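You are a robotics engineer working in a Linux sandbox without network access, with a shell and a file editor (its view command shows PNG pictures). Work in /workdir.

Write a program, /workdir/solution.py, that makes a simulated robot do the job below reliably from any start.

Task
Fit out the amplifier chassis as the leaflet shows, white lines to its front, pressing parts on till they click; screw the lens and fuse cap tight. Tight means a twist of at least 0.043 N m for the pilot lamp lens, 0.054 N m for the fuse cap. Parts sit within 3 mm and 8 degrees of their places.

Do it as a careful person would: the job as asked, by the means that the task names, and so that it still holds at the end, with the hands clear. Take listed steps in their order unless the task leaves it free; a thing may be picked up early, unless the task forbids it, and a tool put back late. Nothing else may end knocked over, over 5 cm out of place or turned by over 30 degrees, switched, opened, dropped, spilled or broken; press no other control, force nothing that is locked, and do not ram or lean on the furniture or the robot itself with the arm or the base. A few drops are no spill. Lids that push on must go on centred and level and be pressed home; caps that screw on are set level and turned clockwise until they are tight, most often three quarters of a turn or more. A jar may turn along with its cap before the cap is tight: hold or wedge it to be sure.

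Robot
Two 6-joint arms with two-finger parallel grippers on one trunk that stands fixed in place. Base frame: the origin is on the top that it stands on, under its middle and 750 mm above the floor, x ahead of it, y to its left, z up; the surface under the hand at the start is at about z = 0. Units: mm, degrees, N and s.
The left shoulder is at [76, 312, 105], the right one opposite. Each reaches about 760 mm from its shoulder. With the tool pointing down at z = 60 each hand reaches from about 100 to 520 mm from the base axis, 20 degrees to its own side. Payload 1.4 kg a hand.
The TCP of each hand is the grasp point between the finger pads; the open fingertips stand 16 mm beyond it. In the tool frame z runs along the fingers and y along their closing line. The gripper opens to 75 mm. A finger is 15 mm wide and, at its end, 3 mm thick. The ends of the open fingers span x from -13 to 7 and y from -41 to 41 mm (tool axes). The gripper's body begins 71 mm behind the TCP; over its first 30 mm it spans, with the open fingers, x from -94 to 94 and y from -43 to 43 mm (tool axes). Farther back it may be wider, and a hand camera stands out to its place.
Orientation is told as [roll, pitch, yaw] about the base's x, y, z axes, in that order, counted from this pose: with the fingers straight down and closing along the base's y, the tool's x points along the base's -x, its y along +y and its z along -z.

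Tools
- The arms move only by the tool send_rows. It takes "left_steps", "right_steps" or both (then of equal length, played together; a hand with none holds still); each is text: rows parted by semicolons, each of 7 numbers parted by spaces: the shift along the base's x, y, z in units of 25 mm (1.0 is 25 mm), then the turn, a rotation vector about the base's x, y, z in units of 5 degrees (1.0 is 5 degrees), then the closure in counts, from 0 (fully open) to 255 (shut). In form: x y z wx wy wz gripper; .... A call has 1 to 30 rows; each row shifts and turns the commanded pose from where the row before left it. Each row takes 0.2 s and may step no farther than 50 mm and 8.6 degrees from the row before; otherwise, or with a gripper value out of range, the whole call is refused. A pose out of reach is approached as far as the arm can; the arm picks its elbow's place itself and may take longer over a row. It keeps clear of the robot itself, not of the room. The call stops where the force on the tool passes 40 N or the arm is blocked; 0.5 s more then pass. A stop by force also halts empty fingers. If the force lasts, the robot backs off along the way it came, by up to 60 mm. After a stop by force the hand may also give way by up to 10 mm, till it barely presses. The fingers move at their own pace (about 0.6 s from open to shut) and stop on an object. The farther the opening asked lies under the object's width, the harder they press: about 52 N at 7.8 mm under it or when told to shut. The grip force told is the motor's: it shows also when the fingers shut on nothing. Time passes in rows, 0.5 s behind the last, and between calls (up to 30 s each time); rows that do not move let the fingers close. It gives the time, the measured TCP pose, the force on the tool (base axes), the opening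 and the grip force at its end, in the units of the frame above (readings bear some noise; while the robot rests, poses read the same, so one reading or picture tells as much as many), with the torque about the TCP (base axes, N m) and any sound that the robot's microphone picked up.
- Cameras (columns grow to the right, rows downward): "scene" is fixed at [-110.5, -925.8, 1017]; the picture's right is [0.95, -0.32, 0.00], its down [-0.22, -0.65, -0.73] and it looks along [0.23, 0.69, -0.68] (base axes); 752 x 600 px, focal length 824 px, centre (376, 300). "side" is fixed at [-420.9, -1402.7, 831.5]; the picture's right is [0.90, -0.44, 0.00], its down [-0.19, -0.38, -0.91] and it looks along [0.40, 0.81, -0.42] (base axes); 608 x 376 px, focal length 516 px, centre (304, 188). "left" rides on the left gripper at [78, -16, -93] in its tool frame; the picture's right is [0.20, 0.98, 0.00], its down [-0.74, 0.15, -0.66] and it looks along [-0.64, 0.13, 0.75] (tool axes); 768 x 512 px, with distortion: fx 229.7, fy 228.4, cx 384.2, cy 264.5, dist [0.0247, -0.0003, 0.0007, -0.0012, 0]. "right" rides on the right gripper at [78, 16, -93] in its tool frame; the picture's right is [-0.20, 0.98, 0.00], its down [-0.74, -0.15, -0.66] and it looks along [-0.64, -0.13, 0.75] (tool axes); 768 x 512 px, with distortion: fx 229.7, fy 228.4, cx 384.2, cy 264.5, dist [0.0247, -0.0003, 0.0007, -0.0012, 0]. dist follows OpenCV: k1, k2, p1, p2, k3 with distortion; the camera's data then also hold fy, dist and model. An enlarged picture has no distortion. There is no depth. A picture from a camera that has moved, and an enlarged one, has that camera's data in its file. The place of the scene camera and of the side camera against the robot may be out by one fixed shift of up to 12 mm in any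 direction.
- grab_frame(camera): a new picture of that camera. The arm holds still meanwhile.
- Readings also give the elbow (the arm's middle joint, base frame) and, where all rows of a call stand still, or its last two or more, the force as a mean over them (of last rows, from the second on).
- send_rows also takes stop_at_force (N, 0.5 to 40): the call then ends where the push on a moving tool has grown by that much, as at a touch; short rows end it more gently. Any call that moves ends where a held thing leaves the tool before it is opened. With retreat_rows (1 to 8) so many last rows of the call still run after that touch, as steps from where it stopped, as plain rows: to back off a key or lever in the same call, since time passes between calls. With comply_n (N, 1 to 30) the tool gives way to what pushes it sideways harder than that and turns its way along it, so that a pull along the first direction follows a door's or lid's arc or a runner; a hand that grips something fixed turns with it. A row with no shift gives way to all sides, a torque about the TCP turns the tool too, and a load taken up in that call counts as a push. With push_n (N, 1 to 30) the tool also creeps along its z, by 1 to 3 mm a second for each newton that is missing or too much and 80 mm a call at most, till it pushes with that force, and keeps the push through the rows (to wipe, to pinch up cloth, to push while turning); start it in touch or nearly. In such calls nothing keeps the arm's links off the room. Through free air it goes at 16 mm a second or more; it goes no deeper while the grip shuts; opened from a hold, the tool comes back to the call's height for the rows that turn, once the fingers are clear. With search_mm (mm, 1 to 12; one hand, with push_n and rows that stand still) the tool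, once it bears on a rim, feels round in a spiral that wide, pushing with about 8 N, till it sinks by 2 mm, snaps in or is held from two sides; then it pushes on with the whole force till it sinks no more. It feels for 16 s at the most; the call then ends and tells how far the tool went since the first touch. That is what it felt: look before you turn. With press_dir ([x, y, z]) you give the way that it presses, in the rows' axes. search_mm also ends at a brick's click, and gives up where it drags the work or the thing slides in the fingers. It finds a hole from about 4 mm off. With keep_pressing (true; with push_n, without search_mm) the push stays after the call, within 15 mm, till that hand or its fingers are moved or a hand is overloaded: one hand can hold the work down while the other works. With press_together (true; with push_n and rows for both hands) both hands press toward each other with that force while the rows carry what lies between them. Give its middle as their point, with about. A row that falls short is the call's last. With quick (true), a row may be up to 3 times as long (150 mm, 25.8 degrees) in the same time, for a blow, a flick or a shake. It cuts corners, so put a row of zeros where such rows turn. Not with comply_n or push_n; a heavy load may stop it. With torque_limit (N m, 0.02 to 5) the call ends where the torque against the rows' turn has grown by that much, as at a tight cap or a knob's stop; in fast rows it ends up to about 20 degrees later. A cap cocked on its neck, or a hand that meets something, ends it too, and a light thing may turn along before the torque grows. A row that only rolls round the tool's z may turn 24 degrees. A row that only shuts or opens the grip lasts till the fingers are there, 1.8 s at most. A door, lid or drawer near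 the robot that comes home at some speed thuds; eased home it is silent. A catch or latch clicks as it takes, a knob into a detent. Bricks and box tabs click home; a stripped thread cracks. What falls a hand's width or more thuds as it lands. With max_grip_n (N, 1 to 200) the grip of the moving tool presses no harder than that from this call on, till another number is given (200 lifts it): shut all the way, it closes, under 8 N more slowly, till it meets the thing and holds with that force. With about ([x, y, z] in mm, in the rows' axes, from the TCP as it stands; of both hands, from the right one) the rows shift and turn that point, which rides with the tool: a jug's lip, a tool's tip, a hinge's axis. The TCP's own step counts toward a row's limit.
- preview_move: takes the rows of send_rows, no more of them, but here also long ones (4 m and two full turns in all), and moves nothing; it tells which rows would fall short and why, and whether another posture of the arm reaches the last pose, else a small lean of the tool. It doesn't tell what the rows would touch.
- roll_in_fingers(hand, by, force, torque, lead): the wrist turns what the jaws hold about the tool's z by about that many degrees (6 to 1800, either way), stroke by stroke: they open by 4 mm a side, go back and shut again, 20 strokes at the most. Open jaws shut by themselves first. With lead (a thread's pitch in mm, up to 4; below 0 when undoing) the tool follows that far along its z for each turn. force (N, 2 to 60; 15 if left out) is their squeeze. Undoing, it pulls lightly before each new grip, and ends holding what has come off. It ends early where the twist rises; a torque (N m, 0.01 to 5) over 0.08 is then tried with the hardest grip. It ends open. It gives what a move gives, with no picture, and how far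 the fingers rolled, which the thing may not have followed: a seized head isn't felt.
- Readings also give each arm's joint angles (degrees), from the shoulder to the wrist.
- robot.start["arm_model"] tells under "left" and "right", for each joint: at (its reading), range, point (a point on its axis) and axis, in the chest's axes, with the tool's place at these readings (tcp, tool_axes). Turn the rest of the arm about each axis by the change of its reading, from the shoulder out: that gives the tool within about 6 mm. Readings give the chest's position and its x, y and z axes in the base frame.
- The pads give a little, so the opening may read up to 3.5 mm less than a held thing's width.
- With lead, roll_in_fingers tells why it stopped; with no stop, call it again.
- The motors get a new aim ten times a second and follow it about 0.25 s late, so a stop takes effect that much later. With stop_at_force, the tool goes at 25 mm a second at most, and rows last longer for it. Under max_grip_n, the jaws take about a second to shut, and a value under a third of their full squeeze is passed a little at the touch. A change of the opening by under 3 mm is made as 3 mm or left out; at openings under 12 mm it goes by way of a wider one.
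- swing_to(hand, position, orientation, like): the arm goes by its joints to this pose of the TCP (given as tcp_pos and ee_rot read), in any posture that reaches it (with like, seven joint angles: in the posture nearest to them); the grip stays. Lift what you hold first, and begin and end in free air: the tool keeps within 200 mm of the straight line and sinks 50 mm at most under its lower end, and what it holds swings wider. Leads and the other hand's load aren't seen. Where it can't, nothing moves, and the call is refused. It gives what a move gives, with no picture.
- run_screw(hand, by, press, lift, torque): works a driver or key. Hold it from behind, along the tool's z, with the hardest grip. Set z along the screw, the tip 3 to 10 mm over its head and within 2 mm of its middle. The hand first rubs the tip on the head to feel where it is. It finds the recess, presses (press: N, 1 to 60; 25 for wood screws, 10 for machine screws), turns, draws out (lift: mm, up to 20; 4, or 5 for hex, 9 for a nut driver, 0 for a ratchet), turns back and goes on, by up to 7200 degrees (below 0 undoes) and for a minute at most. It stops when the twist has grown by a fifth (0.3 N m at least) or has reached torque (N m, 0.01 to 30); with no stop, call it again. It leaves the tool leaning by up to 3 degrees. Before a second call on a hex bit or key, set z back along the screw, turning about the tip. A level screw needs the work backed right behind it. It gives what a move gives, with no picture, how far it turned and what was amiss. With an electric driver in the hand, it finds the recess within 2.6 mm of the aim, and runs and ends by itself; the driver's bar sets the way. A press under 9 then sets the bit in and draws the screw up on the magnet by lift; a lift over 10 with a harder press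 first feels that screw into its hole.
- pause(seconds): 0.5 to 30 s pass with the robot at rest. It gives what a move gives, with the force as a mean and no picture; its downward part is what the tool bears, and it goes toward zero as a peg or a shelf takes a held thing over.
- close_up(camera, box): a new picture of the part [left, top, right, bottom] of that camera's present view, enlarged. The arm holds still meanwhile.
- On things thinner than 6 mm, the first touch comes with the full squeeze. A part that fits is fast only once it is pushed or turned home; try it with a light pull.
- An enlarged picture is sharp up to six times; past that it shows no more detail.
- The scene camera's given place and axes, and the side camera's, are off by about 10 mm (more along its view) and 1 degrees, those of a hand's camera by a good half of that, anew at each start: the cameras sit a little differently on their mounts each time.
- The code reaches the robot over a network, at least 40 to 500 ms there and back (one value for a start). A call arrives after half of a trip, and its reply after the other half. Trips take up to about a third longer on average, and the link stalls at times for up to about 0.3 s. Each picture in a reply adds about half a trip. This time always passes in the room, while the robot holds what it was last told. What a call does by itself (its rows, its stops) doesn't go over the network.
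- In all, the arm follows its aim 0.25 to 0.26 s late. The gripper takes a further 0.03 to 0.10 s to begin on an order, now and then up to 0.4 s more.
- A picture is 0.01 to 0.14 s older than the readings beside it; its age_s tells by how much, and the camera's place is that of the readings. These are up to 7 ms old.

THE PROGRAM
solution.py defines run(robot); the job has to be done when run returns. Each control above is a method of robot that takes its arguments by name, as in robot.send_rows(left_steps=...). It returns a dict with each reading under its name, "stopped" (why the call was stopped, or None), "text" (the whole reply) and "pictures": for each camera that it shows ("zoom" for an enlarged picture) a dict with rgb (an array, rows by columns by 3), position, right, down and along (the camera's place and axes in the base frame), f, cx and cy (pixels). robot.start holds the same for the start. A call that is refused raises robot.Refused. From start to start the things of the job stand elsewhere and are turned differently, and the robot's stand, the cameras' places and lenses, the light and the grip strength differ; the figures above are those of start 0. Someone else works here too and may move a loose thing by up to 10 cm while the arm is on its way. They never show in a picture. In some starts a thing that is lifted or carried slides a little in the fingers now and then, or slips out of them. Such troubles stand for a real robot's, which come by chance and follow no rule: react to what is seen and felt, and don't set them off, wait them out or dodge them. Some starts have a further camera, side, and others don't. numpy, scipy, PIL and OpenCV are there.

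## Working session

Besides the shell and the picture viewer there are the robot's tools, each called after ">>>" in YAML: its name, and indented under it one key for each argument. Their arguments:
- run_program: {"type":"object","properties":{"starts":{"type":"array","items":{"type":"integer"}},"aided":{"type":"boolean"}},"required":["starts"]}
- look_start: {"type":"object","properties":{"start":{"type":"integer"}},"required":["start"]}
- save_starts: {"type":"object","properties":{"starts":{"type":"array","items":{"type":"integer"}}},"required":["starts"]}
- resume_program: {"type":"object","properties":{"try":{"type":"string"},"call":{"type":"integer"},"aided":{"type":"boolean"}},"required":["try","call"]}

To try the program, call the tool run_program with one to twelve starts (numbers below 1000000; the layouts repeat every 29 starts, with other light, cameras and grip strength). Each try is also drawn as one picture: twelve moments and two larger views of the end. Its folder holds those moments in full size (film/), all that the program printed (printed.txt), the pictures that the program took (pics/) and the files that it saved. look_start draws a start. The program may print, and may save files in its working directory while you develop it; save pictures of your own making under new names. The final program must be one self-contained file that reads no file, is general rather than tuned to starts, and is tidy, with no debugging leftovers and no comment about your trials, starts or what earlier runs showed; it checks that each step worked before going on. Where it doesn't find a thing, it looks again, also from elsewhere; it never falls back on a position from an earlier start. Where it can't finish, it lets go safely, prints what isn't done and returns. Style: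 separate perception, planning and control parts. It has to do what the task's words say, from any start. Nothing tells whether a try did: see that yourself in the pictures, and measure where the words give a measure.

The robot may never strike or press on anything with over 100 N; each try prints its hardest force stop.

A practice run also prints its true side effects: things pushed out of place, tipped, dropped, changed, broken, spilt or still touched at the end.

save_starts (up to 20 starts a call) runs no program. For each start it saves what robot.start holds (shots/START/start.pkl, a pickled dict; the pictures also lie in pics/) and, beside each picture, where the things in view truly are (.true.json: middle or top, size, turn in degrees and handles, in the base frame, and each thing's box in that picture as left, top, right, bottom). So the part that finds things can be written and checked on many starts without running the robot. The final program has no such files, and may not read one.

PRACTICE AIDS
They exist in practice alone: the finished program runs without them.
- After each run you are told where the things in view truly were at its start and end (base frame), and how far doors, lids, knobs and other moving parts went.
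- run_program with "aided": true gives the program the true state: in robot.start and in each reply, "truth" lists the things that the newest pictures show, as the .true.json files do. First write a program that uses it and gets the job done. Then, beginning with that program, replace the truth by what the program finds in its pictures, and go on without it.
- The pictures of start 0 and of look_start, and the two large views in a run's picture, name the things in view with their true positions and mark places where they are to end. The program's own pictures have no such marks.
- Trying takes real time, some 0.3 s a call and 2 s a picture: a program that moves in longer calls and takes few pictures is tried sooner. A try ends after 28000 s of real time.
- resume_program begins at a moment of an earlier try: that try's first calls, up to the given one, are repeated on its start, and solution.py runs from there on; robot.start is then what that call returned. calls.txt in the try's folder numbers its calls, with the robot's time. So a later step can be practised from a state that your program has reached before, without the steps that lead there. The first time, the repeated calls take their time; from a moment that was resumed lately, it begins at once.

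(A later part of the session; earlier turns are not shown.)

```bash
cd /workdir; cat src/e_find.py
```

```text
# ======================================================================================
# Perception: finding the parts, their exact poses and their white lines
# ======================================================================================


CONVINCING = 0.31  # the likeness that tells a part from whatever else is on the bench
CERTAIN = 0.55  # the likeness that needs no second look
EXPECTED = 0.24  # the likeness that is enough at the one place where a part belongs


class Ground:
    """The height of what a part can rest on, all over the bench."""

    CORNER, SIZE = vec(-260, -640), (520, 1280)

    def __init__(self):
        x, y = np.meshgrid(*[corner + 0.5 + np.arange(size) for corner, size in zip(self.CORNER, self.SIZE)], indexing="ij")
        self.map = np.zeros(self.SIZE, np.float32)
        for solid in floors() + fixtures():
            dx, dy = np.abs(x - solid.T[0, 3]), np.abs(y - solid.T[1, 3])
            over = np.hypot(dx, dy) < solid.half[0] if solid.round else (dx < solid.half[0]) & (dy < solid.half[1])
            self.map[over] = np.maximum(self.map[over], solid.T[2, 3] + solid.half[2])
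        self.furniture = Room(furniture())
        for holes, radius in ((BIG_HOLES, 12.5), (SMALL_HOLES, 8.5), ([FUSE_STAND], 6.0)):
            for hole in holes:
                self.map[np.hypot(x - hole[0], y - hole[1]) < radius] = MAT_TOP

    def under(self, points):
        cells = np.clip(points[..., :2] - self.CORNER, 0, np.subtract(self.SIZE, 1)).astype(int)
        return self.map[cells[..., 0], cells[..., 1]]

    def gap(self, kind, middles, axes):
        """How far each pose of a part hangs over the ground; below zero it is sunk in."""
        down = unit(axes * axes[:, 2:] - EZ + 1e-4 * EX)
        points = hull_of(kind) @ np.stack([down, np.cross(axes, down), axes], 1) + middles[:, None]
        return (points[..., 2] - self.under(points)).min(1)


@functools.lru_cache(maxsize=None)
def hull_of(kind):
    """Points on a part's surface, counted from its middle."""
    rings = [(h, r) for h, r, _ in kind.outline if r > 0.55 * kind.radius or h == 0]
    if kind.glass:
        rings += [(h, kind.glass[2]) for h in np.linspace(*kind.glass[:2], 5)]
    rings += [((h0 + h1) / 2 + d, r0) for (h0, r0, _), (h1, r1, _) in zip(kind.outline, kind.outline[1:]) if h1 - h0 > 40 for d in (-15, 0, 15)]
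    return np.array([r * level(a) + (h - kind.length / 2) * EZ for h, r in rings for a in (0, 60, -60, 180)])


def support_for(kind, middles, axes, scans, sharpness):
    """How much the pictures speak for each pose, per picture that shows it."""
    total, shown, _ = np.sum([scan.evidence(kind, middles, axes, sharpness) for scan in scans], 0)
    return total / (shown + 0.4)


def shading(part, scan):
    """How much the brightness varies across a lying part; zero if that is not in sight."""
    side = unit(cross(part.axis, scan.view.eye - part.middle))
    along, across = np.linspace(-0.35, 0.35, 9) * part.kind.length, np.linspace(-0.72, 0.72, 11) * part.kind.radius
    white, seen = scan.whiteness(part.middle + along[:, None, None] * part.axis + across[:, None] * side)
    rows = white[seen.min(1) > 0]
    return np.ptp(np.median(rows, 0)) if len(rows) > 1 else 0.0


def likeness(part, scans):
    """How much the pictures speak for a part, per millimetre of its edges; over CONVINCING it is there.

    A lying shield differs from a strip of paper or of bare table mainly by its shading."""
    total, _, length = np.sum([scan.evidence(part.kind, part.middle[None], part.axis[None], 1) for scan in scans], 0)
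    flat = part.kind is SHIELD and part.tilt > 60 and 0 < max(shading(part, scan) for scan in scans) < 0.2
    return float(total[0] / (length[0] + 25)) - 0.35 * flat


def echo(part, scans):
    """The likeness that a lying part also has one length farther on, as it has along any plain strip."""
    shifts = [way * part.kind.length * part.axis for way in (1, -1) if part.tilt > 70]
    return max([0.0] + [likeness(Part(part.kind, shifted(part.T, shift)), scans) for shift in shifts])


def refine(part, scans, ground, shift, lean, sharpnesses, draws=120):
    """A resting part, moved by about this shift and lean (toward its x and y) to where it fits the pictures best."""
    kind, middle, R, lean = part.kind, part.middle, part.T[:3, :3], np.radians(lean) * np.ones(2)
    for sharpness in sharpnesses:
        def poses(changes):
            return middle + changes[:, :3], unit(R[:, 2] + changes[:, 3:] @ R[:, :2].T)

        def score(changes):
            middles, axes = poses(changes)
            gap = ground.gap(kind, middles, axes)
            return support_for(kind, middles, axes, scans, sharpness) - 0.25 * kind.length * np.log(1 + (gap / 2) ** 2)

        change, fit = best_guess(score, np.diag(vec(shift, shift, shift / 2, *lean)), 2 * draws, 4, draws)
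        (middle,), (axis,) = poses(change[None])
        R, shift, lean = frame_on_axis(axis, R[:, 0]), shift * 0.4, lean * 0.4
    return placed(kind, middle, axis, R[:, 0], fit)


def settled(part, scans, ground, shift, lean, sharpnesses, draws=120):
    """Like refine, but a part is taken to stand upright or to lie flat unless the pictures clearly deny it."""
    kind = part.kind
    free = refine(part, scans, ground, shift, lean, sharpnesses, draws)
    if abs(free.tilt - 90 - 57 * kind.droop) < 12:
        true = placed(kind, free.middle, level(heading(free.axis)) - kind.droop * EZ, EZ)
        true = refine(true, scans, ground, shift / 2, (0, lean / 2), sharpnesses, draws // 2)
    elif abs(free.tilt - 90) > 65:
        axis = np.sign(free.axis[2]) * EZ
        true = placed(kind, free.middle + 0.3 * kind.length * axis[2] * (free.axis - axis), axis, free.T[:3, 0])
        true = refine(true, scans, ground, max(shift / 2, angle_between(axis, free.axis) / 8), 0, sharpnesses, draws // 2)
        if not kind.pins[0]:
            return true
    else:
        return free
    true.score *= 1.15
    return max(free, true, key=lambda p: p.score)


def rough_poses(kind, spots, ground):
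    """Every way that a part may stand, lean or lie over these spots, as middles and axes."""
    axes = [EZ] + [level(a) for a in range(0, 360, 20 if kind.length > 30 else 30)]
    axes += [unit(level(a) + steep * EZ) for steep in (1, 2.6) for a in range(0, 360, 45) if kind.pins[0]]
    axes = np.repeat(axes, len(spots), 0)
    middles = np.resize(spots, axes.shape)
    feet = middles - axes * kind.length * 0.4
    level_with = np.where(axes[:, 2] > 0.1, ground.under(feet), np.minimum(ground.under(middles), (ground.under(feet) + ground.under(2 * middles - feet)) / 2 + 5))
    middles[:, 2] = level_with + np.abs(axes[:, 2]) * kind.length / 2 + np.hypot(axes[:, 0], axes[:, 1]) * kind.radius * (1 - 0.6 * axes[:, 2])
    return middles, axes


def square(middle, half):
    return middle[0] - half, middle[0] + half, middle[1] - half, middle[1] + half


def candidates(kind, count, areas, scans, ground):
    """The most likely poses of a kind of part at so many places within areas, fitted to the pictures."""
    spots = np.array([(x, y, 10.0) for x0, x1, y0, y1 in areas for x in np.arange(x0, x1, 4.5) for y in np.arange(y0, y1, 4.5)])
    spots[:, 2] += ground.under(spots)
    spots = spots[ground.furniture.distances(spots).min(1) > 0]
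    worth = np.array([scan.worth(spots) for scan in scans]) if len(spots) else np.zeros((len(scans), 0))
    middles, axes = [], []
    for i, scan in enumerate(scans):
        own = spots[(worth.argmax(0) == i) & (worth[i] > 0)]
        if len(own):
            m, a = rough_poses(kind, own, ground)
            score = np.concatenate([scan.evidence(kind, m[k:k + 1500], a[k:k + 1500], 0)[0] for k in range(0, len(m), 1500)])
            best = np.argsort(-score)[:len(score) // 40 + 20]
            middles.append(m[best])
            axes.append(a[best])
    if not middles:
        return []
    middles, axes = np.concatenate(middles), np.concatenate(axes)
    score = support_for(kind, middles, axes, scans, 0)
    found = []
    for _ in range(count):
        if score.max() < 5:
            break
        near = np.linalg.norm(middles - middles[score.argmax()], axis=1) < 9 + 0.25 * kind.length
        local, tried = score * near, []
        while len(tried) < 4 and local.max() > 0.45 * score.max():
            k = local.argmax()
            tried.append(refine(placed(kind, middles[k], axes[k]), scans, ground, 3.5, 10 * (axes[k, 2] < 1), [0], 40))
            local[axes @ axes[k] > 0.75] = 0
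        found += [settled(part, scans, ground, 1.6, 5, [1], 60) for part in sorted(tried, key=lambda p: -p.score)[:2]]
        score[near] = 0
    return found


def overlap(a, b):
    """How deep two parts are sunk into each other."""
    balls = a.balls()
    return float((balls[:, 3] - Room(b.solids()).distances(balls[:, :3]).min(1)).max())


def find_parts(wanted, areas, scans, ground, known=()):
    """Up to the wanted number of each kind of part within areas, other than the known ones.

    The most convincing is taken first, and what it hides no longer speaks for any other."""
    options = [part for kind, count in wanted.items() if count for part in candidates(kind, count + 3, areas, scans, ground)]
    found, wanted = [], dict(wanted)
    while True:
        options = [part for part in options if wanted[part.kind]
                   and ground.furniture.distances(part.middle[None]).min() > 0.4 * part.kind.radius
                   and all(overlap(part, other) < 5 for other in found[-1:] or known)]
        merits = [likeness(part, scans) for part in options]
        merits = [part.score * min(merit - echo(part, scans), 0.8) if merit > CONVINCING else 0 for part, merit in zip(options, merits)]
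        if max(merits, default=0) < 8:
            return found and found + find_parts(wanted, areas, scans, ground, [*known, *found])
        part = settled(options[np.argmax(merits)], scans, ground, 1.2, 3, (1, 2), 80)
        part.likeness = likeness(part, scans)
        find_line(part, scans)
        found.append(part)
        wanted[part.kind] -= 1
        for scan in scans:
            scan.cover(part.balls())


def find_in_place(part, scans):
    """Whether the pictures show an upright part just where it is thought to be; looks for its white line there."""
    def score(shifts):
        return support_for(part.kind, part.middle + shifts, np.tile(EZ, (len(shifts), 1)), scans, 1)

    seen = Part(part.kind, shifted(part.T, best_guess(score, np.diag(vec(1.2, 1.2, 0.6)), 150, 3, 60)[0]))
    find_line(seen, scans)
    if seen.line_seen:
        part.T[:3, :3], part.line_seen = seen.T[:3, :3], True
    return likeness(seen, scans) > EXPECTED


def is_in_stand(part):
    return part.kind is FUSE and not part.history and len(part.failures) < 3 and norm((part.middle - FUSE_STAND)[:2]) < 1


def find_again(part, scan, ground, others):
    """Brings a resting part's pose up to date from a close picture; False if it is not there."""
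    kind = part.kind
    if is_in_stand(part) and find_in_place(part, [scan]):
        return True
    options = [settled(part, [scan], ground, 2.5, 4, (0, 1), 80)]
    if likeness(options[0], [scan]) < 0.6:
        options += candidates(kind, 1, [square(part.middle, 27.1)], [scan], ground)
    best = max(options, key=lambda option: option.score)
    if not kind.pins[0]:
        reverse = settled(placed(kind, best.middle, -best.axis), [scan], ground, 1.2, 2, (1,), 50)
        best = reverse if reverse.score > best.score + (16 if best.tilt < 30 else 4) else best
    enough = CONVINCING if norm(best.middle - part.middle) < 8 else CERTAIN
    merit = likeness(best, [scan])
    if merit < enough or any(overlap(best, other) > 7 for other in others):
        return False
    part.likeness = max(part.likeness, merit)
    best = settled(best, [scan], ground, 0.8, 2, (2,), 80)
    part.line_seen &= norm(best.middle - part.middle) < 4
    part.T = pose(frame_on_axis(best.axis, part.T[:3, 0]), best.T[:3, 3])
    find_line(part, [scan])
    return True


def find_in_hand(part, tool, scan):
    """Brings a held part's pose up to date from a picture; gives whether it has clearly slid."""
    kind, R = part.kind, tool[:3, :3]
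    to_middle = (part.middle - apply(tool, 6 * EZ)) @ part.axis
    pivot, leans = part.middle - to_middle * part.axis, np.array([cross(R[:, 1], part.axis), R[:, 1]])

    def fit(spread, sharpnesses):
        def poses(changes):
            axes = unit(part.axis + np.radians(changes[:, 3:]) @ leans)
            return pivot + changes[:, :3] @ R.T + to_middle * axes, axes

        def score(changes):
            return scan.evidence(kind, *poses(changes), sharpness)[0] - 2 * np.sum((changes / spread) ** 2, 1)

        start = np.zeros(5)
        for step, sharpness in enumerate(sharpnesses):
            start = start + best_guess(lambda c: score(start + c), np.diag(spread) * 0.5 ** step, 300, 4, 100)[0]
        (middle,), (axis,) = poses(start[None])
        return placed(kind, middle, axis, part.T[:3, 0], float(score(start[None])[0]))

    swing = 1.0 if kind.length > 35 else 0.1  # a picture does not tell how a short part leans
    near = vec(1.2, 1.8, 0.9, 1.6 * swing, 0.6 * swing)
    kept = max(fit(near, (1, 2)), fit(near, (2, 2)), key=lambda option: option.score)
    moved = fit(vec(5, 1.8, 7, 3.5 * swing, 0.6 * swing), (0, 1, 2))
    slid = (moved.score - kept.score) * max(likeness(moved, [scan]), 0) > 0.33 * max(kept.score, 40)
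    before, cannot_turn = part.T, part.line_seen and kind.pins[0] and not slid
    part.T = (moved if slid else kept).T
    find_line(part, [scan])
    if cannot_turn and part.line_seen and 5 < angle_between(before[:3, 0], part.T[:3, 0]) < 20:  # misled by a finger's edge
        part.T = before
    return slid


def line_evidence(part, scan, angles, shifts):
    """For the white line at each angle round a part (rows) and shifted aside (columns):
    how strongly it shows there, and how well that place is seen. Near the part's outline it counts as unseen."""
    (h0, r0), (h1, r1), inner, outer, contrast = part.kind.line
    out = np.array([part.T[:3, :3] @ level(a) for a in angles])[:, None, None, None]
    aside, on_side = np.cross(part.axis, out), h0 != h1
    heights, radii = (np.linspace(a, b, 7)[:, None, None] for a, b in ((h0, h1), (r0, r1)))
    across = vec(-outer, -inner, inner, outer)[:, None] + shifts[:, None, None, None] * (not on_side)
    points = part.T[:3, 3] + heights * part.axis + (radii - on_side * across ** 2 / (2 * r1)) * out + across * aside
    white, seen = scan.whiteness(points)
    toward = unit(scan.view.eye - points)
    facing = np.sum(toward * (unit(out + across / r1 * aside) if on_side else part.axis), -1)
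    if on_side:
        seen = seen * np.clip((np.sum(toward * out, -1) / np.sqrt(1.001 - (toward @ part.axis) ** 2) - 0.42) * 8, 0, 1)
    sight = (seen * np.clip((facing - 0.12) * 4, 0, 1)).min(-1) * min(1.0, contrast) ** 0.5
    ridge = 2 * np.tanh(np.maximum((white[..., 1:3].mean(-1) - white[..., ::3].max(-1)) / contrast, -0.3) / 2)
    return np.mean(ridge * sight, -1), sight.mean(-1)


def bar_turn(part, scans, shift):
    """For a white bar on a part's top, about along its x and shifted aside: the turn that best fits its long edges."""
    (height, near), (_, far), *_ = part.kind.line
    turns, along, across = np.arange(-10, 10.1, 0.5), np.linspace(-3, 3, 19)[:, None, None], np.arange(-1.8, 1.85, 0.1)[:, None]
    points = np.array([vec((near + far) / 2, shift, height) + along * level(turn) + across * level(turn + 90) for turn in turns])
    sharpness = np.zeros(len(turns))
    for scan in scans:
        white, seen = scan.whiteness(apply(part.T, points.reshape(-1, 3)).reshape(points.shape))
        sharpness += np.sum(np.mean(np.diff(white) * seen.min((0, 2))[:, None], 1) ** 2, 1)
    return turns[np.argmax(ndimage.gaussian_filter1d(sharpness, 2) - 1e-9 * turns ** 2)]


def find_line(part, scans):
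    """Turns a part's x to its white line if the pictures show it, else to the side that they show least."""
    if not part.kind.line:
        return
    angles, shifts = np.arange(0, 360, 1.5), np.linspace(-2.2, 2.2, 23)
    total, weight = np.sum([line_evidence(part, scan, angles, shifts) for scan in scans], 0)
    strength = ndimage.gaussian_filter1d(total / (weight + 0.15), 1.5, axis=0, mode="wrap") - 0.025 * shifts ** 2
    sight = weight[:, weight.shape[1] // 2]
    if strength.max() > 0.36:
        row, column = np.unravel_index(strength.argmax(), strength.shape)
        part.T, part.line_seen = part.T @ pose(rot(EZ * angles[row])), True
        if not part.kind.pins[0]:
            part.T = part.T @ pose(rot(EZ * bar_turn(part, scans, shifts[column])))
    elif sight[0] > 0.5 or not part.line_seen:
        likely = ndimage.gaussian_filter1d(np.exp(-6 * sight) * (2 + np.cos(np.radians(angles))), 20, mode="wrap")
        part.T, part.line_seen = part.T @ pose(rot(EZ * angles[likely.argmax()])), False
```

```bash
cd /workdir; cat src/j_job.py
```

```text
# ======================================================================================
# Control: taking, putting down and fitting the parts
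# ======================================================================================

HOVER = 7.0
TIGHT = 0.1  # N m; well over what the lens and the cap need
SCREW_GRIP, END_GRIP, FULL_GRIP = {LENS: 18, CAP: 32}, 20, 200  # N
# How a part is rubbed over a rim, try after try: the strokes' heading, half their length, half their spread, the force.
RUBS = ((0, 7.5, 2.8, 1.5), (90, 7.5, 3.6, 1.5), (45, 9, 4.2, 0.7), (135, 9, 4.2, 2.5), (0, 9, 5.5, 1.0))


def is_askew(part):
    """Whether a part's white line has been seen to point too far from the front."""
    return part.line_seen and abs(wrap(heading(part.T[:3, 0]) - 180)) > 7.5


def zigzag(angle, stroke, spread):
    return [stroke * (abs((i + 2) % 8 - 4) / 2 - 1) * level(angle) + spread * (i / 13 - 1) * level(angle + 90) for i in range(27)]


class Job:
    def __init__(self, robot):
        self.cell, self.seats = Cell(robot), seats_in_order()
        self.whim, self.stumped = 0.0, 0

    # -- choosing

    def planner(self, part, seat, spare=12.0):
        cell = self.cell
        rooms = {arm: Room(cell.things(arm, part) + cell.other(arm).solids(cell.other(arm).rest_posture)) for arm in cell.arms}
        return Planner(rooms, cell.ground, part, seat, self.whim, spare)

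    def loose(self, kind):
        return [part for part in self.cell.parts if part.kind is kind and not part.fitted]

    def choose(self, seat):
        """The next move toward filling a seat."""
        self.cell.forget_mirages()
        if not self.loose(seat.kind) and not self.cell.find_missing(seat.kind):
            raise GiveUp(f"no {seat.kind.name} is to be seen")

        def planners(spare=12.0):
            return [self.planner(part, seat, spare) for part in self.loose(seat.kind)]

        def reaching(spare):
            return [planner.reach_in(endwise) for endwise in (False, True) for planner in planners(spare)]

        move = (next_move(planners()) or next_move(planners(), [Planner.nudged_free]) or next_move(reaching(12.0))
                or next_move(reaching(7.0)) or next_move(planners(), [Planner.nudged_anyhow]))
        if move is None:
            self.stumped += 1
            for part in self.loose(seat.kind):
                self.cell.look_round_for(part)
            raise (Setback if self.stumped < 6 else GiveUp)(f"no way is found to take a {seat.kind.name}")
        return move

    def allows(self, move, tool):
        """Whether the hand that makes a move can be at a pose."""
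        arm, cell = move.arm, self.cell
        clearance, q = Clearance(arm.model, Room(cell.things(arm, move.part)), move.opening), arm.model.joints(tool)
        return arm.kinematics.margin(q) > 2.5 and clearance.of_arm(q) > -1.5

    # -- taking

    def grip(self, move, harder=1.0):
        arm, kind = move.arm, move.part.kind
        endwise = move.gap == kind.length
        arm.grip(move.part, harder * (END_GRIP if endwise else SCREW_GRIP.get(kind, FULL_GRIP)))
        if not (0.85 if endwise else 0.55) * move.gap < arm.gap < max(move.gap, 2 * kind.radius) + 3:
            move.part.doubts += 2 * (arm.gap < 2)
            arm.release(move.opening)
            raise Setback(f"the fingers did not close on the {kind.name}")

    def approach(self, move):
        """Brings the hand before the part and has a close look; gives the tool's pose on the part,
        or None if the move has to be planned anew."""
        arm, part, cell = move.arm, move.part, self.cell
        back = pose(p=-way_back(part.kind, move.grip) * EZ)
        before = Part(part.kind, part.T)
        cell.rest(cell.other(arm))
        cell.travel(arm, arm.posture(part.T @ move.grip @ back), move.opening)
        vouched, part.vouched = part.vouched, False
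        if not cell.look_again(arm, part) and not vouched:
            cell.look_round_for(part)
            return None
        if move.seated and part.kind.line and not part.line_seen:
            part.line_hidden = not cell.look_for_line(arm, part)
            return None
        tool = shifted(turned(before.T, rotvec(align(before.axis, part.axis)), before.middle), part.middle - before.middle) @ move.grip
        if (norm(part.middle - before.middle) > 8 or angle_between(part.axis, before.axis) > 12
                or not self.allows(move, tool) or not self.allows(move, move.tool_at_end(inv(tool) @ part.T))):
            return None
        arm.aim = arm.read
        arm.glide(tool @ back)
        return tool

    def nudge(self, move, tool):
        """Moves a lying part with the closed fingertips."""
        arm, part, before = move.arm, move.part, move.part.T
        part.nudges.append((part.middle, unit(move.place[:3, 3] - before[:3, 3])))
        first, *others = [shifted(tool, shift) for shift in move.stroke]
        if arm.close_in(first):
            arm.glide(*others, stride=2.0)
        part.T = move.place
        self.cell.get_clear(arm)
        if not self.cell.look_again(arm, part):
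            part.T = before
            if not self.cell.look_again(arm, part):
                self.cell.look_round_for(part)
        if part.blocked_ways:
            part.failures.append((arm.name, tool))

    def take(self, move, tool):
        """Grips and lifts the part."""
        arm, part = move.arm, move.part
        try:
            if not arm.close_in(tool):
                raise Setback(f"the fingers met something on their way to the {part.kind.name}")
            self.grip(move)
        except Setback:
            part.failures.append((arm.name, tool))
            raise
        part.line_seen, part.line_hidden = part.line_seen and part.tilt < 30, False
        part.history.append(part.T)
        part.likeness, part.doubts = 1.0, 0
        arm.glide(*way_out(self.cell.clearance(arm), arm.tool, part), stride=6.0)

    # -- putting down

    def bring(self, move, height):
        """Carries the part to this height over its place and looks at it; gives the tool's pose for the place."""
        arm = move.arm
        self.cell.travel(arm, arm.posture(shifted(move.tool_at_end(arm.held), height * EZ)))
        self.cell.look_in_hand(arm)
        tool = move.tool_at_end(arm.held)
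        if not self.allows(move, tool):
            raise Setback(f"the {move.part.kind.name} has slid in the fingers")
        arm.aim = arm.read
        return tool

    def let_go(self, move, gently=False):
        arm = move.arm
        back = way_back(move.part.kind, inv(arm.held))
        arm.release(move.opening, gently)
        away = arm.aimed @ pose(p=-back * EZ)
        if arm.reaches(away):
            arm.glide(away)
        else:
            self.cell.get_clear(arm)

    def touch_down(self, arm, tool, deepest):
        """Aims at a pose and then ever deeper till the held part bears on something, and leaves it resting there."""
        arm.glide(tool, stride=4.0)
        for depth in range(4, deepest + 1, 4):
            before = arm.tool[2, 3]
            arm.glide(shifted(tool, -depth * EZ), stride=4.0)
            if arm.tool[2, 3] > before - 2:
                break
        arm.glide(shifted(tool, (arm.tool[2, 3] - tool[2, 3] - 0.3) * EZ))

    def park(self, move):
        self.touch_down(move.arm, self.bring(move, 14.0), 20)
        self.let_go(move, gently=True)

    def put_down(self, arm, seat):
        """Puts a held part down wherever its present hold allows."""
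        self.cell.get_clear(arm)
        self.cell.look_in_hand(arm)
        planner = self.planner(arm.part, seat).take_only_by([(arm, inv(arm.held), 0.0)])
        move = next_move([planner], (Planner.upright, Planner.laid_down))
        if move is None:
            raise Setback(f"no place is found for the {arm.part.kind.name}")
        self.park(move)

    # -- fitting

    def is_caught(self, arm, tool_at):
        """Whether something round the held part keeps it from going to and fro, and it has not climbed out of that."""
        height = arm.part.T[2, 3]
        middle, way, ends = tool_at(height + 1.2), level(heading(arm.tool[:3, 0])), []
        for side in (7, -7):
            arm.glide(shifted(middle, side * way), stride=5.0)
            ends.append(arm.part.T[:3, 3] @ way)
        arm.glide(middle, shifted(middle, -5 * EZ), stride=5.0)
        return ends[0] - ends[1] < 6.5 and arm.part.T[2, 3] < height + 2

    def slip_past(self, arm, tool_at, seat, rim, wary):
        """Lowers the held part onto a rim and rubs it to and fro there till it sinks; gives whether it has.

        If wary, its height alone is not trusted to tell that it has sunk at once."""
        part = arm.part
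        arm.glide(tool_at(rim - 7), stride=3.5)
        touch, facing = part.T[2, 3], heading(arm.tool[:3, 0])
        sunk = (touch < rim - 4.8 and not wary) or (touch < rim - 1.8 and self.is_caught(arm, tool_at))
        for angle, stroke, spread, force in RUBS:
            if not sunk:
                arm.rub([shifted(tool_at(touch), shift) for shift in zigzag(facing + angle, stroke, spread) + [0 * EX]], force)
                sunk = part.T[2, 3] < touch - 2.7 or (part.T[2, 3] < rim - 1.8 and self.is_caught(arm, tool_at))
        return (sunk or self.is_caught(arm, tool_at)) and norm((part.T[:3, 3] - seat.place)[:2]) < part.kind.radius + 2

    def press_home(self, arm, tool_at, seat):
        """Presses ever harder till the part clicks; gives whether it has."""
        for force in (12, 20, 28, 35, 41, 47):
            if arm.clicked or not arm.press(arm.posture(tool_at(arm.part.T[2, 3])), force):
                break
        arm.glide(tool_at(max(arm.part.T[2, 3], seat.home)))
        return arm.clicked

    def sweep(self, move, tool, seat):
        """How far the open hand can turn about a seat's axis from a pose, backward and forward."""
        arm = move.arm
        hand = Clearance(arm.model, Room(self.cell.things(arm, move.part)), move.opening - 4)

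        def free(angle):
            T = turned(tool, angle * EZ, seat.place)
            return arm.kinematics.margin(arm.model.joints(T)) > 5 and hand.of_hand(T) > min(hand.of_hand(tool) - 0.5, 2.0)

        first, last = (next((angle for angle in range(0, 240 * way, 4 * way) if not free(angle + 4 * way)), 240 * way) for way in (1, -1))
        if first - last < 36:
            raise Setback(f"there is no room to turn the {move.part.kind.name}")
        return first, last

    def screw(self, move, tool_at, seat):
        """Turns the part clockwise, stroke by stroke, till it is tight; gives whether it is."""
        arm, part = move.arm, move.part
        start = arm.part.T[2, 3]
        first, last = self.sweep(move, tool_at(seat.home + 1), seat)
        angle, done = 0.0, 0.0

        def height(done):
            return max(start - seat.lead * done / 360, seat.home)

        def at(angle, done, over=0.0):
            return turned(tool_at(height(done) + over), angle * EZ, seat.place)

        while done < 2400:
            stops = 0
            while angle > last + 8 and stops < 2:
                push = -4.0 if done < 300 else -2.0
                stopped = arm.twist([at(a, done + angle - a, push) for a in np.arange(angle - 6, last - 1, -6)], TIGHT)
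                turn = (angle - heading((arm.tool @ inv(tool_at(0)))[:3, 0]) + 30) % 360 - 30
                angle, done = angle - turn, done + turn
                if not stopped:
                    break
                stops = stops + 1 if turn < 20 else 1
            arm.glide(at(angle, done))
            if stops == 2:
                return done > 300
            arm.release(move.opening - 4)
            arm.glide(*[at(a, done, 3.0) for a in np.linspace(angle, first, math.ceil((first - angle) / 8.2) + 1)], at(first, done))
            arm.settle(at(first, done), 1.0, 2)
            part.T, angle = seat.pose(height(done)), first
            self.grip(move, 1 if done < 1400 else 1.5)
        return False

    def lower(self, arm, tool_at, seat):
        self.touch_down(arm, tool_at(seat.home), 4)
        return arm.part.T[2, 3] < seat.home + 4

    def make_fast(self, move, tool_at, seat):
        if seat.lead:
            return self.screw(move, tool_at, seat)
        return (self.press_home if seat.pressed else self.lower)(move.arm, tool_at, seat)

    def is_stuck(self, arm, tool_at):
        """Pulls lightly at the held part; gives whether it stays where it is."""
        height = arm.part.T[2, 3]
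        for pull, give in ((8, 3.0), (13, 4.5)):
            arm.glide(tool_at(height + pull), stride=3.0)
            if arm.part.T[2, 3] > height + give:
                return False
        arm.glide(tool_at(height))
        return True

    def grip_anew(self, move, tool_at):
        """Lets a part that is wedged on its seat right itself, and grips it again."""
        arm, part = move.arm, move.part
        arm.release(arm.gap + 6)
        arm.settle(tool_at(part.T[2, 3]))
        self.grip(move)

    def fit(self, move, seat):
        """Brings the held part to its seat and makes it fast there."""
        arm, part = move.arm, move.part
        if seat.lead:
            back = self.sweep(move, move.tool_at_end(arm.held), seat)[0]
            move.place = turned(move.place, (back - 4) * EZ, seat.place)
        for wary in (seat.lead > 0, True):
            tool = self.bring(move, seat.clear + HOVER - seat.home)
            if part.kind.line and not part.line_seen:
                raise Setback(f"the {part.kind.name}'s white line is not to be seen")

            def tool_at(height):
                return shifted(tool, (height - seat.home) * EZ)

            arm.glide(tool_at(seat.clear + 3))
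            arm.settle(tool_at(seat.clear + 3))
            arm.clicked = False
            fast = all(self.slip_past(arm, tool_at, seat, rim, wary) for rim in seat.rims) and self.make_fast(move, tool_at, seat)
            if not fast and part.T[2, 3] < seat.rims[0] - 1.5 and self.is_stuck(arm, tool_at):
                self.grip_anew(move, tool_at)
                fast = self.make_fast(move, tool_at, seat) or (part.T[2, 3] < seat.home + 2.5 and self.is_stuck(arm, tool_at))
            if fast:
                self.let_go(move)
                part.T, part.fitted = pose(rot(EZ * heading(part.T[:3, 0])), seat.pose(seat.home)[:3, 3]), True
                self.check(arm, part)
                if not (is_askew(part) and self.take_back(move, tool)):
                    return
            self.draw_off(arm, tool_at, seat)
        part.line_seen = False
        raise Setback(f"the {part.kind.name} does not go onto the {seat.name}")

    def take_back(self, move, tool):
        """Grips a part again that has just been let go on its seat; gives whether it has."""
        arm, part = move.arm, move.part
        try:
            self.cell.travel(arm, arm.posture(tool @ pose(p=-way_back(part.kind, move.grip) * EZ)), move.opening)
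            if arm.close_in(tool):
                self.grip(move)
        except Setback as setback:
            print(f"{part.kind.name}: {setback}")
        part.fitted = arm.part is None
        return not part.fitted

    def draw_off(self, arm, tool_at, seat):
        """Lifts the held part off a seat that it does not sit rightly on, pulling ever harder if it has to."""
        for pull in range(0, 49, 12):
            went = arm.pull(tool_at(seat.clear + HOVER + pull))
            if arm.part.T[2, 3] > seat.clear - 2:
                return
            if not went:
                break
        arm.glide(tool_at(arm.part.T[2, 3]))
        arm.release(arm.gap + 12)
        raise GiveUp(f"the {seat.kind.name} is stuck on the {seat.name}, but does not sit rightly")

    def check(self, arm, part):
        """Sees that a part has stayed on its seat, and how it is turned; it counts as loose again if it is found elsewhere."""
        cell, there, part.line_seen = self.cell, False, False
        for lean in (None, *LEANS[1:]):
            if lean is None or cell.aim(arm, part.middle, 190, lean):
                there |= find_in_place(part, [cell.look_at(arm, part)])
                if there and (not part.kind.line or part.line_seen and not is_askew(part)):
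                    return
        if not there:
            known, part.line_seen = list(cell.parts), False
            cell.look_round_for(part)
            if not any(other.kind is part.kind and norm(other.middle - part.middle) > 12 for other in cell.parts if other not in known):
                cell.parts = known

    # -- the whole job

    def recover(self, seat):
        """Gets both hands empty and into free air after a setback."""
        for arm in self.cell.arms:
            part = arm.part
            if part and arm.gap < 0.5 * arm.held_gap:
                arm.part = None
                self.cell.look_round_for(part)
            elif part:
                self.put_down(arm, seat)
            else:
                self.cell.get_clear(arm)

    def fill(self, seat):
        self.whim, self.stumped, troubled = 0.0, 0, False
        for _ in range(24):
            try:
                if troubled:
                    self.recover(seat)
                troubled = False
                move = self.choose(seat)
                tool = self.approach(move)
                if tool is None:
                    self.whim += 0.2
                elif move.stroke is not None:
                    self.nudge(move, tool)
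                else:
                    self.take(move, tool)
                    self.fit(move, seat) if move.seated else self.park(move)
                if move.part.fitted and is_askew(move.part):
                    raise GiveUp(f"the white line of the {seat.kind.name} on the {seat.name} is not to the front")
                if move.part.fitted and move.part in self.cell.parts:
                    return
            except Setback as setback:
                print(f"{seat.kind.name}: {setback}")
                self.whim, troubled = self.whim + 0.7, True
        raise GiveUp(f"the {seat.kind.name} could not be fitted")

    def run(self):
        self.cell.unfold()
        for arm in self.cell.arms:
            self.cell.survey(arm)
        for arm in self.cell.arms:
            self.cell.complete_survey(arm)
        while self.seats:
            self.fill(self.seats[0])
            self.seats.pop(0)

    def drop_off(self, arm):
        """Lowers the held part straight down onto whatever is there, and lets go."""
        self.touch_down(arm, arm.tool, 200)
        arm.release(arm.gap + 12)
        arm.glide(shifted(arm.aimed, 30 * EZ))

    def finish(self):
        """Lets go safely of what is still held, and takes the hands away."""
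        for arm in self.cell.arms:
            steps = [lambda: arm.part and self.put_down(arm, self.seats[0]), lambda: arm.part and self.drop_off(arm),
                     lambda: self.cell.rest(arm)]
            for step in steps:
                try:
                    step()
                except Setback as setback:
                    print(f"While clearing away: {setback}.")


def run(robot):
    cv2.setNumThreads(1)
    job = Job(robot)
    try:
        job.run()
    except (Setback, GiveUp) as reason:
        print(f"Stopped: {reason}.")
    finally:
        job.finish()
    print("Not done: " + "; ".join(f"{seat.kind.name} on the {seat.name}" for seat in job.seats) if job.seats else "All parts are fitted.")
```

```bash
cd /workdir; cat src/i_cell.py; cat src/b_view.py
```

```text
# ======================================================================================
# Control: both arms on the bench. Moves them clear of everything and looks for the parts.
# ======================================================================================

TIP_WINDOW = (256, 165, 512, 336)

# For each arm: where it looks to learn its errors (target, lean of the view, heading of the hand),
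# where it then looks for parts, the area that this covers and the parts that are laid out there.
SIGHTS = {"left": [((0, 120, 59), (0, 0), None), ((-20, 280, 20), (0, 0), 70), ((0, 60, 59), (0, 0.3), -100),
                   ((-30, 180, 59), (0.2, 0), -80)],
          "right": [((-20, -170, 59), (0, 0), None), ((-30, -150, 59), (0, -0.2), 130), ((-30, -190, 40), (0, 0), -20)]}
UNDER_TRAY = ((160, 435), (-1.3, -0.25))
LOOKS = {"left": [((-40, 290), (0, 0)), ((-40, 410), (0, 0)), ((0, 510), (0, -0.2)), ((60, 430), (0, 0)),
                  ((130, 460), (-0.2, -0.1)), ((130, 300), (-0.2, 0)), ((50, 290), (0, 0)), ((0, 360), (-0.5, 0)), UNDER_TRAY],
         "right": [((-105, -130), (-0.15, 0)), ((-80, -220), (0, 0)), ((-60, -310), (0, 0)), ((-60, -430), (0, 0)),
                   ((50, -450), (0, 0)), ((50, -370), (0, 0)), ((50, -270), (0, 0))]}
AREAS = {"left": [(-125, 190, 205, 550)], "right": [(-135, 125, -520, -205), (-135, -90, -205, -60)]}
LAID_OUT = {"left": [POWER, RECTIFIER, CAPACITOR, PREAMP], "right": [SHIELD, LENS, CAP, BLACK_KNOB, RED_KNOB]}
LEANS = ((0, 0), (-0.6, 0), (0, 0.5), (0, -0.5))


class Cell:
    """The two arms with what is known of the bench."""

    def __init__(self, robot):
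        self.arms = [Arm(robot, "left"), Arm(robot, "right")]
        self.edges, self.ground = bench_edges(), Ground()
        self.parts, self.mirages, self.leaflet = [], [], None
        self.unseen = {"left": [block(AREAS["left"][0], 88.0)], "right": [block(AREAS["right"][0], 65.0)]}
        self.last_seen = {kind: vec(*np.reshape(AREAS[side][0], (2, 2)).mean(1), 0) for side in AREAS for kind in LAID_OUT[side]}
        self.last_seen[FUSE], self.fuse = FUSE_STAND, Part(FUSE, pose(p=FUSE_STAND * (1, 1, 0) + MAT_TOP * EZ))

    def other(self, arm):
        return self.arms[1 - self.arms.index(arm)]

    def things(self, arm, without=None):
        """What stands on the bench round an arm."""
        solids = floors() + fixtures() + furniture() + [leaflet_solid(self.leaflet)] + arm.stand_solids()
        return solids + [solid for part in self.parts if part is not without for solid in part.solids()]

    def clearance(self, arm, gap=0.0):
        room = Room(self.things(arm, arm.part) + self.unseen[arm.name] + self.other(arm).solids())
        return Clearance(arm.model, room, max(gap, arm.gap), arm.load)

    def get_clear(self, arm):
        """Draws the hand straight away from whatever is close to it."""
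        arm.aim = arm.read
        arm.glide(way_clear(self.clearance(arm), arm.q), stride=6.0)

    def travel(self, arm, goal, gap=None):
        """Takes an arm to a posture by a clear path, with its fingers going to a gap on the way."""
        clearance = self.clearance(arm, gap or 0.0)
        for margin in (16.0, 10.0, 6.0):
            if clearance.of_arm(arm.q) < 2 or margin < 16:
                self.get_clear(arm)
            path = plan_path(clearance, arm.q, goal, margin)
            if path:
                arm.closure = arm.closure if gap is None else closure_for(gap)
                return arm.follow(path)
        raise Setback(f"the {arm.name} arm finds no clear path")

    def rest(self, arm):
        if np.abs(arm.q - arm.rest_posture).max() > 6:
            self.travel(arm, arm.rest_posture)

    def aim(self, arm, target, distance, lean=(0, 0), heading_wanted=None):
        """Brings the camera over a target, leaning toward the arm's foot as far as it has to; False if it cannot."""
        clearance, blocked = self.clearance(arm, OPEN), 0
        home = unit((arm.foot - target) * (1, 1, 0))
        for farther in (1.0, 1.12, 1.3):
            for inward in (0.0, 0.15, 0.3, -0.15, 0.5, 0.75, -0.3, 1.0, 1.4):
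                eye = target + farther * distance * unit(vec(*lean, 1) + inward * home)
                posture = viewpoint(clearance, arm.q, eye, target, heading_wanted=heading_wanted)
                if posture is not None and blocked < 2:
                    try:
                        self.travel(arm, posture, OPEN)
                        return True
                    except Setback:
                        blocked += 1
        return False

    def overview(self, arm):
        """A whole picture, placed by the bench's edges where it shows enough of them."""
        view = arm.picture()
        view.placed = locate_camera(arm.model, view.shot, view, self.edges, Room(self.things(arm)))
        return view

    def enlarged(self, arm, whole, target, zoom):
        half = vec(whole.width, whole.height) / (2 * zoom)
        middle = np.clip(whole.project(target), half, (whole.width, whole.height) - half)
        return arm.picture([*(middle - half), *(middle + half)])

    def scan_of(self, arm, whole, view, target, without=None):
        """Makes an enlarged picture ready, placed like the whole one that was taken with it."""
        view.T = whole.T @ inv(whole.shot.lens) @ view.shot.lens
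        view.tool = view.T @ inv(arm.model.lens(view.shot))
        balls = hand_balls(round(view.gap), arm.kinematics.sign_of_side)
        view.hand = np.column_stack([apply(view.tool, balls[:, :3]), balls[:, 3]])
        return Scan(view, Room(self.things(arm, without)), norm(view.eye - target))

    def look_at(self, arm, part):
        """A close picture of a part from where the arm is."""
        whole = self.overview(arm)
        if part is arm.part:
            part.T = arm.tool @ arm.held
        return self.scan_of(arm, whole, self.enlarged(arm, whole, part.middle, 2.5), part.middle, part)

    def look_again(self, arm, part):
        """Brings a resting part's pose up to date from where the arm is; False if it is not there."""
        return find_again(part, self.look_at(arm, part), self.ground, [other for other in self.parts if other is not part])

    def look_in_hand(self, arm):
        """Brings the held part's pose up to date; gives whether it has slid."""
        scan = self.look_at(arm, arm.part)
        arm.part.T = scan.view.tool @ arm.held
        slid = find_in_hand(arm.part, scan.view.tool, scan)
        arm.held = inv(scan.view.tool) @ arm.part.T
        return slid

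    def look_for_line(self, arm, part):
        """Looks at a standing part from one side after another till its white line shows; gives whether it has."""
        for turn in (0, 90, 180, 270, 45, 135, 225, 315):
            side = level(heading(part.T[:3, 0]) + turn)
            if not part.line_seen and self.aim(arm, part.middle, 190, 0.7 * side[:2]):
                self.look_again(arm, part)
        return part.line_seen

    def unfold(self):
        """Draws both hands in and up from where they start, before anything is known of the bench."""
        for arm in self.arms:
            arm.follow([arm.q, vec(arm.q[0], *arm.rest_posture[1:5], arm.q[5])])

    def find_bench(self, arm):
        side = arm.kinematics.sign_of_side
        for swing, shoulder, roll in ((-8, -20, 0), (-28, -15, -25), (-50, -3, -50), (10, -18, 10), (-35, -12, 20), (-58, 3, -30)):
            if side > 0 or swing < -40:
                arm.follow([arm.q, vec(side * swing, shoulder, 82 - shoulder, 83, 0, side * roll)])
                if self.overview(arm).placed:
                    return
        raise Setback("the chassis was not found")

    def survey(self, arm):
        """Lets an arm learn its errors, and finds the parts at its end of the bench."""
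        self.find_bench(arm)
        tips, wholes, pictures, calibrated = [], [], [], False
        sights = [(vec(*target), 215, lean, facing) for target, lean, facing in SIGHTS[arm.name]]
        looks = [(vec(*target, 15), 238, lean, None) for target, lean in LOOKS[arm.name]]
        for number, (target, *how) in enumerate(sights + looks):
            if not self.aim(arm, target, *how):
                continue
            whole = self.overview(arm)
            wholes += [whole] * whole.placed
            if self.leaflet is None and len(wholes) >= 3:
                self.leaflet = locate_leaflet(wholes)
            if number >= len(sights):
                pictures.append((whole, self.enlarged(arm, whole, target, 2.0), target))
            if not calibrated:
                tips = tips[-5:] + [arm.picture(TIP_WINDOW)]
                calibrated = len(tips) == 6 and locate_fingertips(arm.model, tips, arm.gap)
        if not calibrated:
            raise Setback(f"the {arm.name} camera does not show its fingertips")
        for whole, _, _ in pictures:
            place_again(arm.model, whole, self.edges, Room(self.things(arm)))
        scans = [self.scan_of(arm, *picture) for picture in pictures]
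        self.parts += find_parts({kind: kind.count for kind in LAID_OUT[arm.name]}, AREAS[arm.name], scans, self.ground)
        self.notice_fuse(scans)
        self.unseen[arm.name] = []
        self.rest(arm)

    def notice_fuse(self, scans):
        """The fuse is too thin to be told at once from other things, but its stand is where it is to be expected."""
        if self.missing()[FUSE] and is_in_stand(self.fuse) and find_in_place(self.fuse, scans):
            self.parts.append(self.fuse)

    def complete_survey(self, arm):
        """Looks from other sides for the parts that are still missing at an arm's end of the bench."""
        for kind in LAID_OUT[arm.name]:
            while self.missing()[kind] and self.search(kind, self.last_seen[kind], 190, LEANS[1:2]):
                pass
        if self.missing()[FUSE] and arm.name == "left":
            self.search(FUSE, FUSE_STAND, 0, LEANS[1:])

    def missing(self):
        return {kind: kind.count - sum(part.kind is kind for part in self.parts) for kind in KINDS}

    def search(self, kind, near, within=np.inf, leans=((0, 0),)):
        """Looks for a missing part in ever wider circles round a place; gives whether it was found."""
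        missing = self.missing()[kind]
        for usual in leans:
            looks = [(spot, usual) for spot in [near[:2], *itertools.product((-170, -60, 40, 140), range(-550, 551, 110))]] + [UNDER_TRAY]
            for spot, lean in sorted(looks, key=lambda look: norm(near[:2] - look[0])):
                if norm(near[:2] - spot) <= within:
                    self.scour(vec(*spot, 0), lean)
                if self.missing()[kind] < missing:
                    return True
        return False

    def find_missing(self, kind):
        """Searches the whole bench for a part. Mirages get a new chance only if it is nowhere else."""
        if self.mirages and self.search(kind, self.last_seen[kind]):
            return True
        self.mirages = []
        return self.search(kind, self.last_seen[kind], leans=LEANS)

    def forget_mirages(self):
        """Sets aside what has more than once not been there; the sooner if it has never shown clearly."""
        for part in [part for part in self.parts if part.doubts >= (3 if part.likeness < CERTAIN else 4)]:
            self.parts.remove(part)
            self.mirages.append(part)

    def scour(self, spot, lean):
        """Looks round a spot for all the parts that are missing."""
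        arm = min(self.arms, key=lambda arm: norm(arm.foot - spot))
        target = spot + (self.ground.under(spot) + 10) * EZ
        self.rest(self.other(arm))
        if not self.aim(arm, target, 235, lean):
            return
        whole = self.overview(arm)
        scan = self.scan_of(arm, whole, self.enlarged(arm, whole, target, 2.0), target)
        for balls in [part.balls() for part in self.parts + self.mirages] + [fixture_balls()]:
            scan.cover(balls)
        self.notice_fuse([scan])
        x0, x1, y0, y1 = square(spot, 100)
        found = find_parts(self.missing(), [(x0, min(x1, 205), y0, y1)], [scan], self.ground, self.parts)
        self.parts += found
        for part in found:
            if part.likeness < CERTAIN and not self.confirms(arm, part):
                self.parts.remove(part)

    def confirms(self, arm, part):
        """Whether a part that has been seen from where the camera is shows from another side too."""
        seen_from, looks = unit(apply(arm.tool, CAMERA_AT) - part.middle), 0
        for lean in LEANS + (UNDER_TRAY[1],):
            if looks < 2 and angle_between(vec(*lean, 1), seen_from) > 14 and self.aim(arm, part.middle, 185, lean):
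                if self.look_again(arm, part):
                    return True
                looks += 1
        return looks == 0

    def look_round_for(self, part):
        """Forgets a part that is not where it was thought to be, and looks for it near there."""
        self.parts.remove(part)
        self.last_seen[part.kind], known = part.middle, list(self.parts)
        self.search(part.kind, part.middle, 170)
        for found in [other for other in self.parts if other.kind is part.kind and other not in known][:1]:
            found.history, found.failures, found.nudges = part.history, part.failures, part.nudges
            found.vouched = norm(found.middle - part.middle) < 4
            found.doubts = part.doubts + (not found.vouched)


# ======================================================================================
# Perception: pictures
# ======================================================================================


class View:
    """A picture with its lens and the pose T of its camera."""

    def __init__(self, picture, T=None):
        self.rgb = np.ascontiguousarray(picture["rgb"], np.uint8)
        self.past_fingers = EZ
        self.height, self.width = self.rgb.shape[:2]
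        self.f = vec(picture["f"], picture.get("fy", picture["f"]))
        self.centre = vec(picture["cx"], picture["cy"])
        self.dist = np.asarray(picture.get("dist", np.zeros(5)), float)
        axes = np.column_stack([picture["right"], picture["down"], picture["along"]])
        self.T = pose(Rotation.from_matrix(axes).as_matrix(), picture["position"]) if T is None else T

    @property
    def eye(self):
        return self.T[:3, 3]

    def blurred(self, sigma=0.7):
        return cv2.GaussianBlur(self.rgb.astype(np.float32), (0, 0), sigma)

    def _distort(self, n):
        if not self.dist.any():
            return n
        k1, k2, p1, p2 = self.dist[:4]
        x, y = n[..., 0], n[..., 1]
        r2 = np.minimum(x * x + y * y, 9.0)
        radial = 1 + k1 * r2 + k2 * r2 * r2
        return np.stack([x * radial + 2 * p1 * x * y + p2 * (r2 + 2 * x * x),
                         y * radial + 2 * p2 * x * y + p1 * (r2 + 2 * y * y)], -1)

    def project(self, points, T=None):
        T = self.T if T is None else T
        return self.pixels_of((np.asarray(points, float) - T[:3, 3]) @ T[:3, :3])

    def pixels_of(self, c):
        """The pixels of points given in the camera's own axes."""
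        return self._distort(c[..., :2] / np.maximum(c[..., 2:], 1e-3)) * self.f + self.centre

    def shows(self, points, border=2):
        """Whether the points lie in the picture, and clear of the hand's own fingers."""
        c = (np.asarray(points, float) - self.eye) @ self.T[:3, :3]
        return self.inside(self.pixels_of(c), border) & (c[..., 2] > 20) & (c @ self.past_fingers > 0)

    def rays(self, pixels):
        wanted = (np.asarray(pixels, float) - self.centre) / self.f
        n = wanted.copy()
        for _ in range(6):
            n += wanted - self._distort(n)
        return unit(np.concatenate([n, np.ones_like(n[..., :1])], -1)) @ self.T[:3, :3].T

    def on_plane(self, pixels, z):
        d = self.rays(pixels)
        return self.eye + d * ((z - self.eye[2]) / np.minimum(d[..., 2:], -1e-3))

    def inside(self, pixels, border=2):
        x, y = pixels[..., 0], pixels[..., 1]
        return (x > border) & (y > border) & (x < self.width - 1 - border) & (y < self.height - 1 - border)

    @staticmethod
    def sample(pixels, image):
        flat = np.clip(np.asarray(pixels).reshape(-1, 2), -9999, 9999).astype(np.float32) - 0.5
        rows = -(-len(flat) // 4096)
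        grid = np.resize(flat, (rows, 4096, 2)) if rows > 1 else flat[None]
        got = cv2.remap(image, grid, None, cv2.INTER_LINEAR, borderMode=cv2.BORDER_REPLICATE)
        return got.reshape((-1,) + image.shape[2:])[:len(flat)].reshape(pixels.shape[:-1] + image.shape[2:])
```

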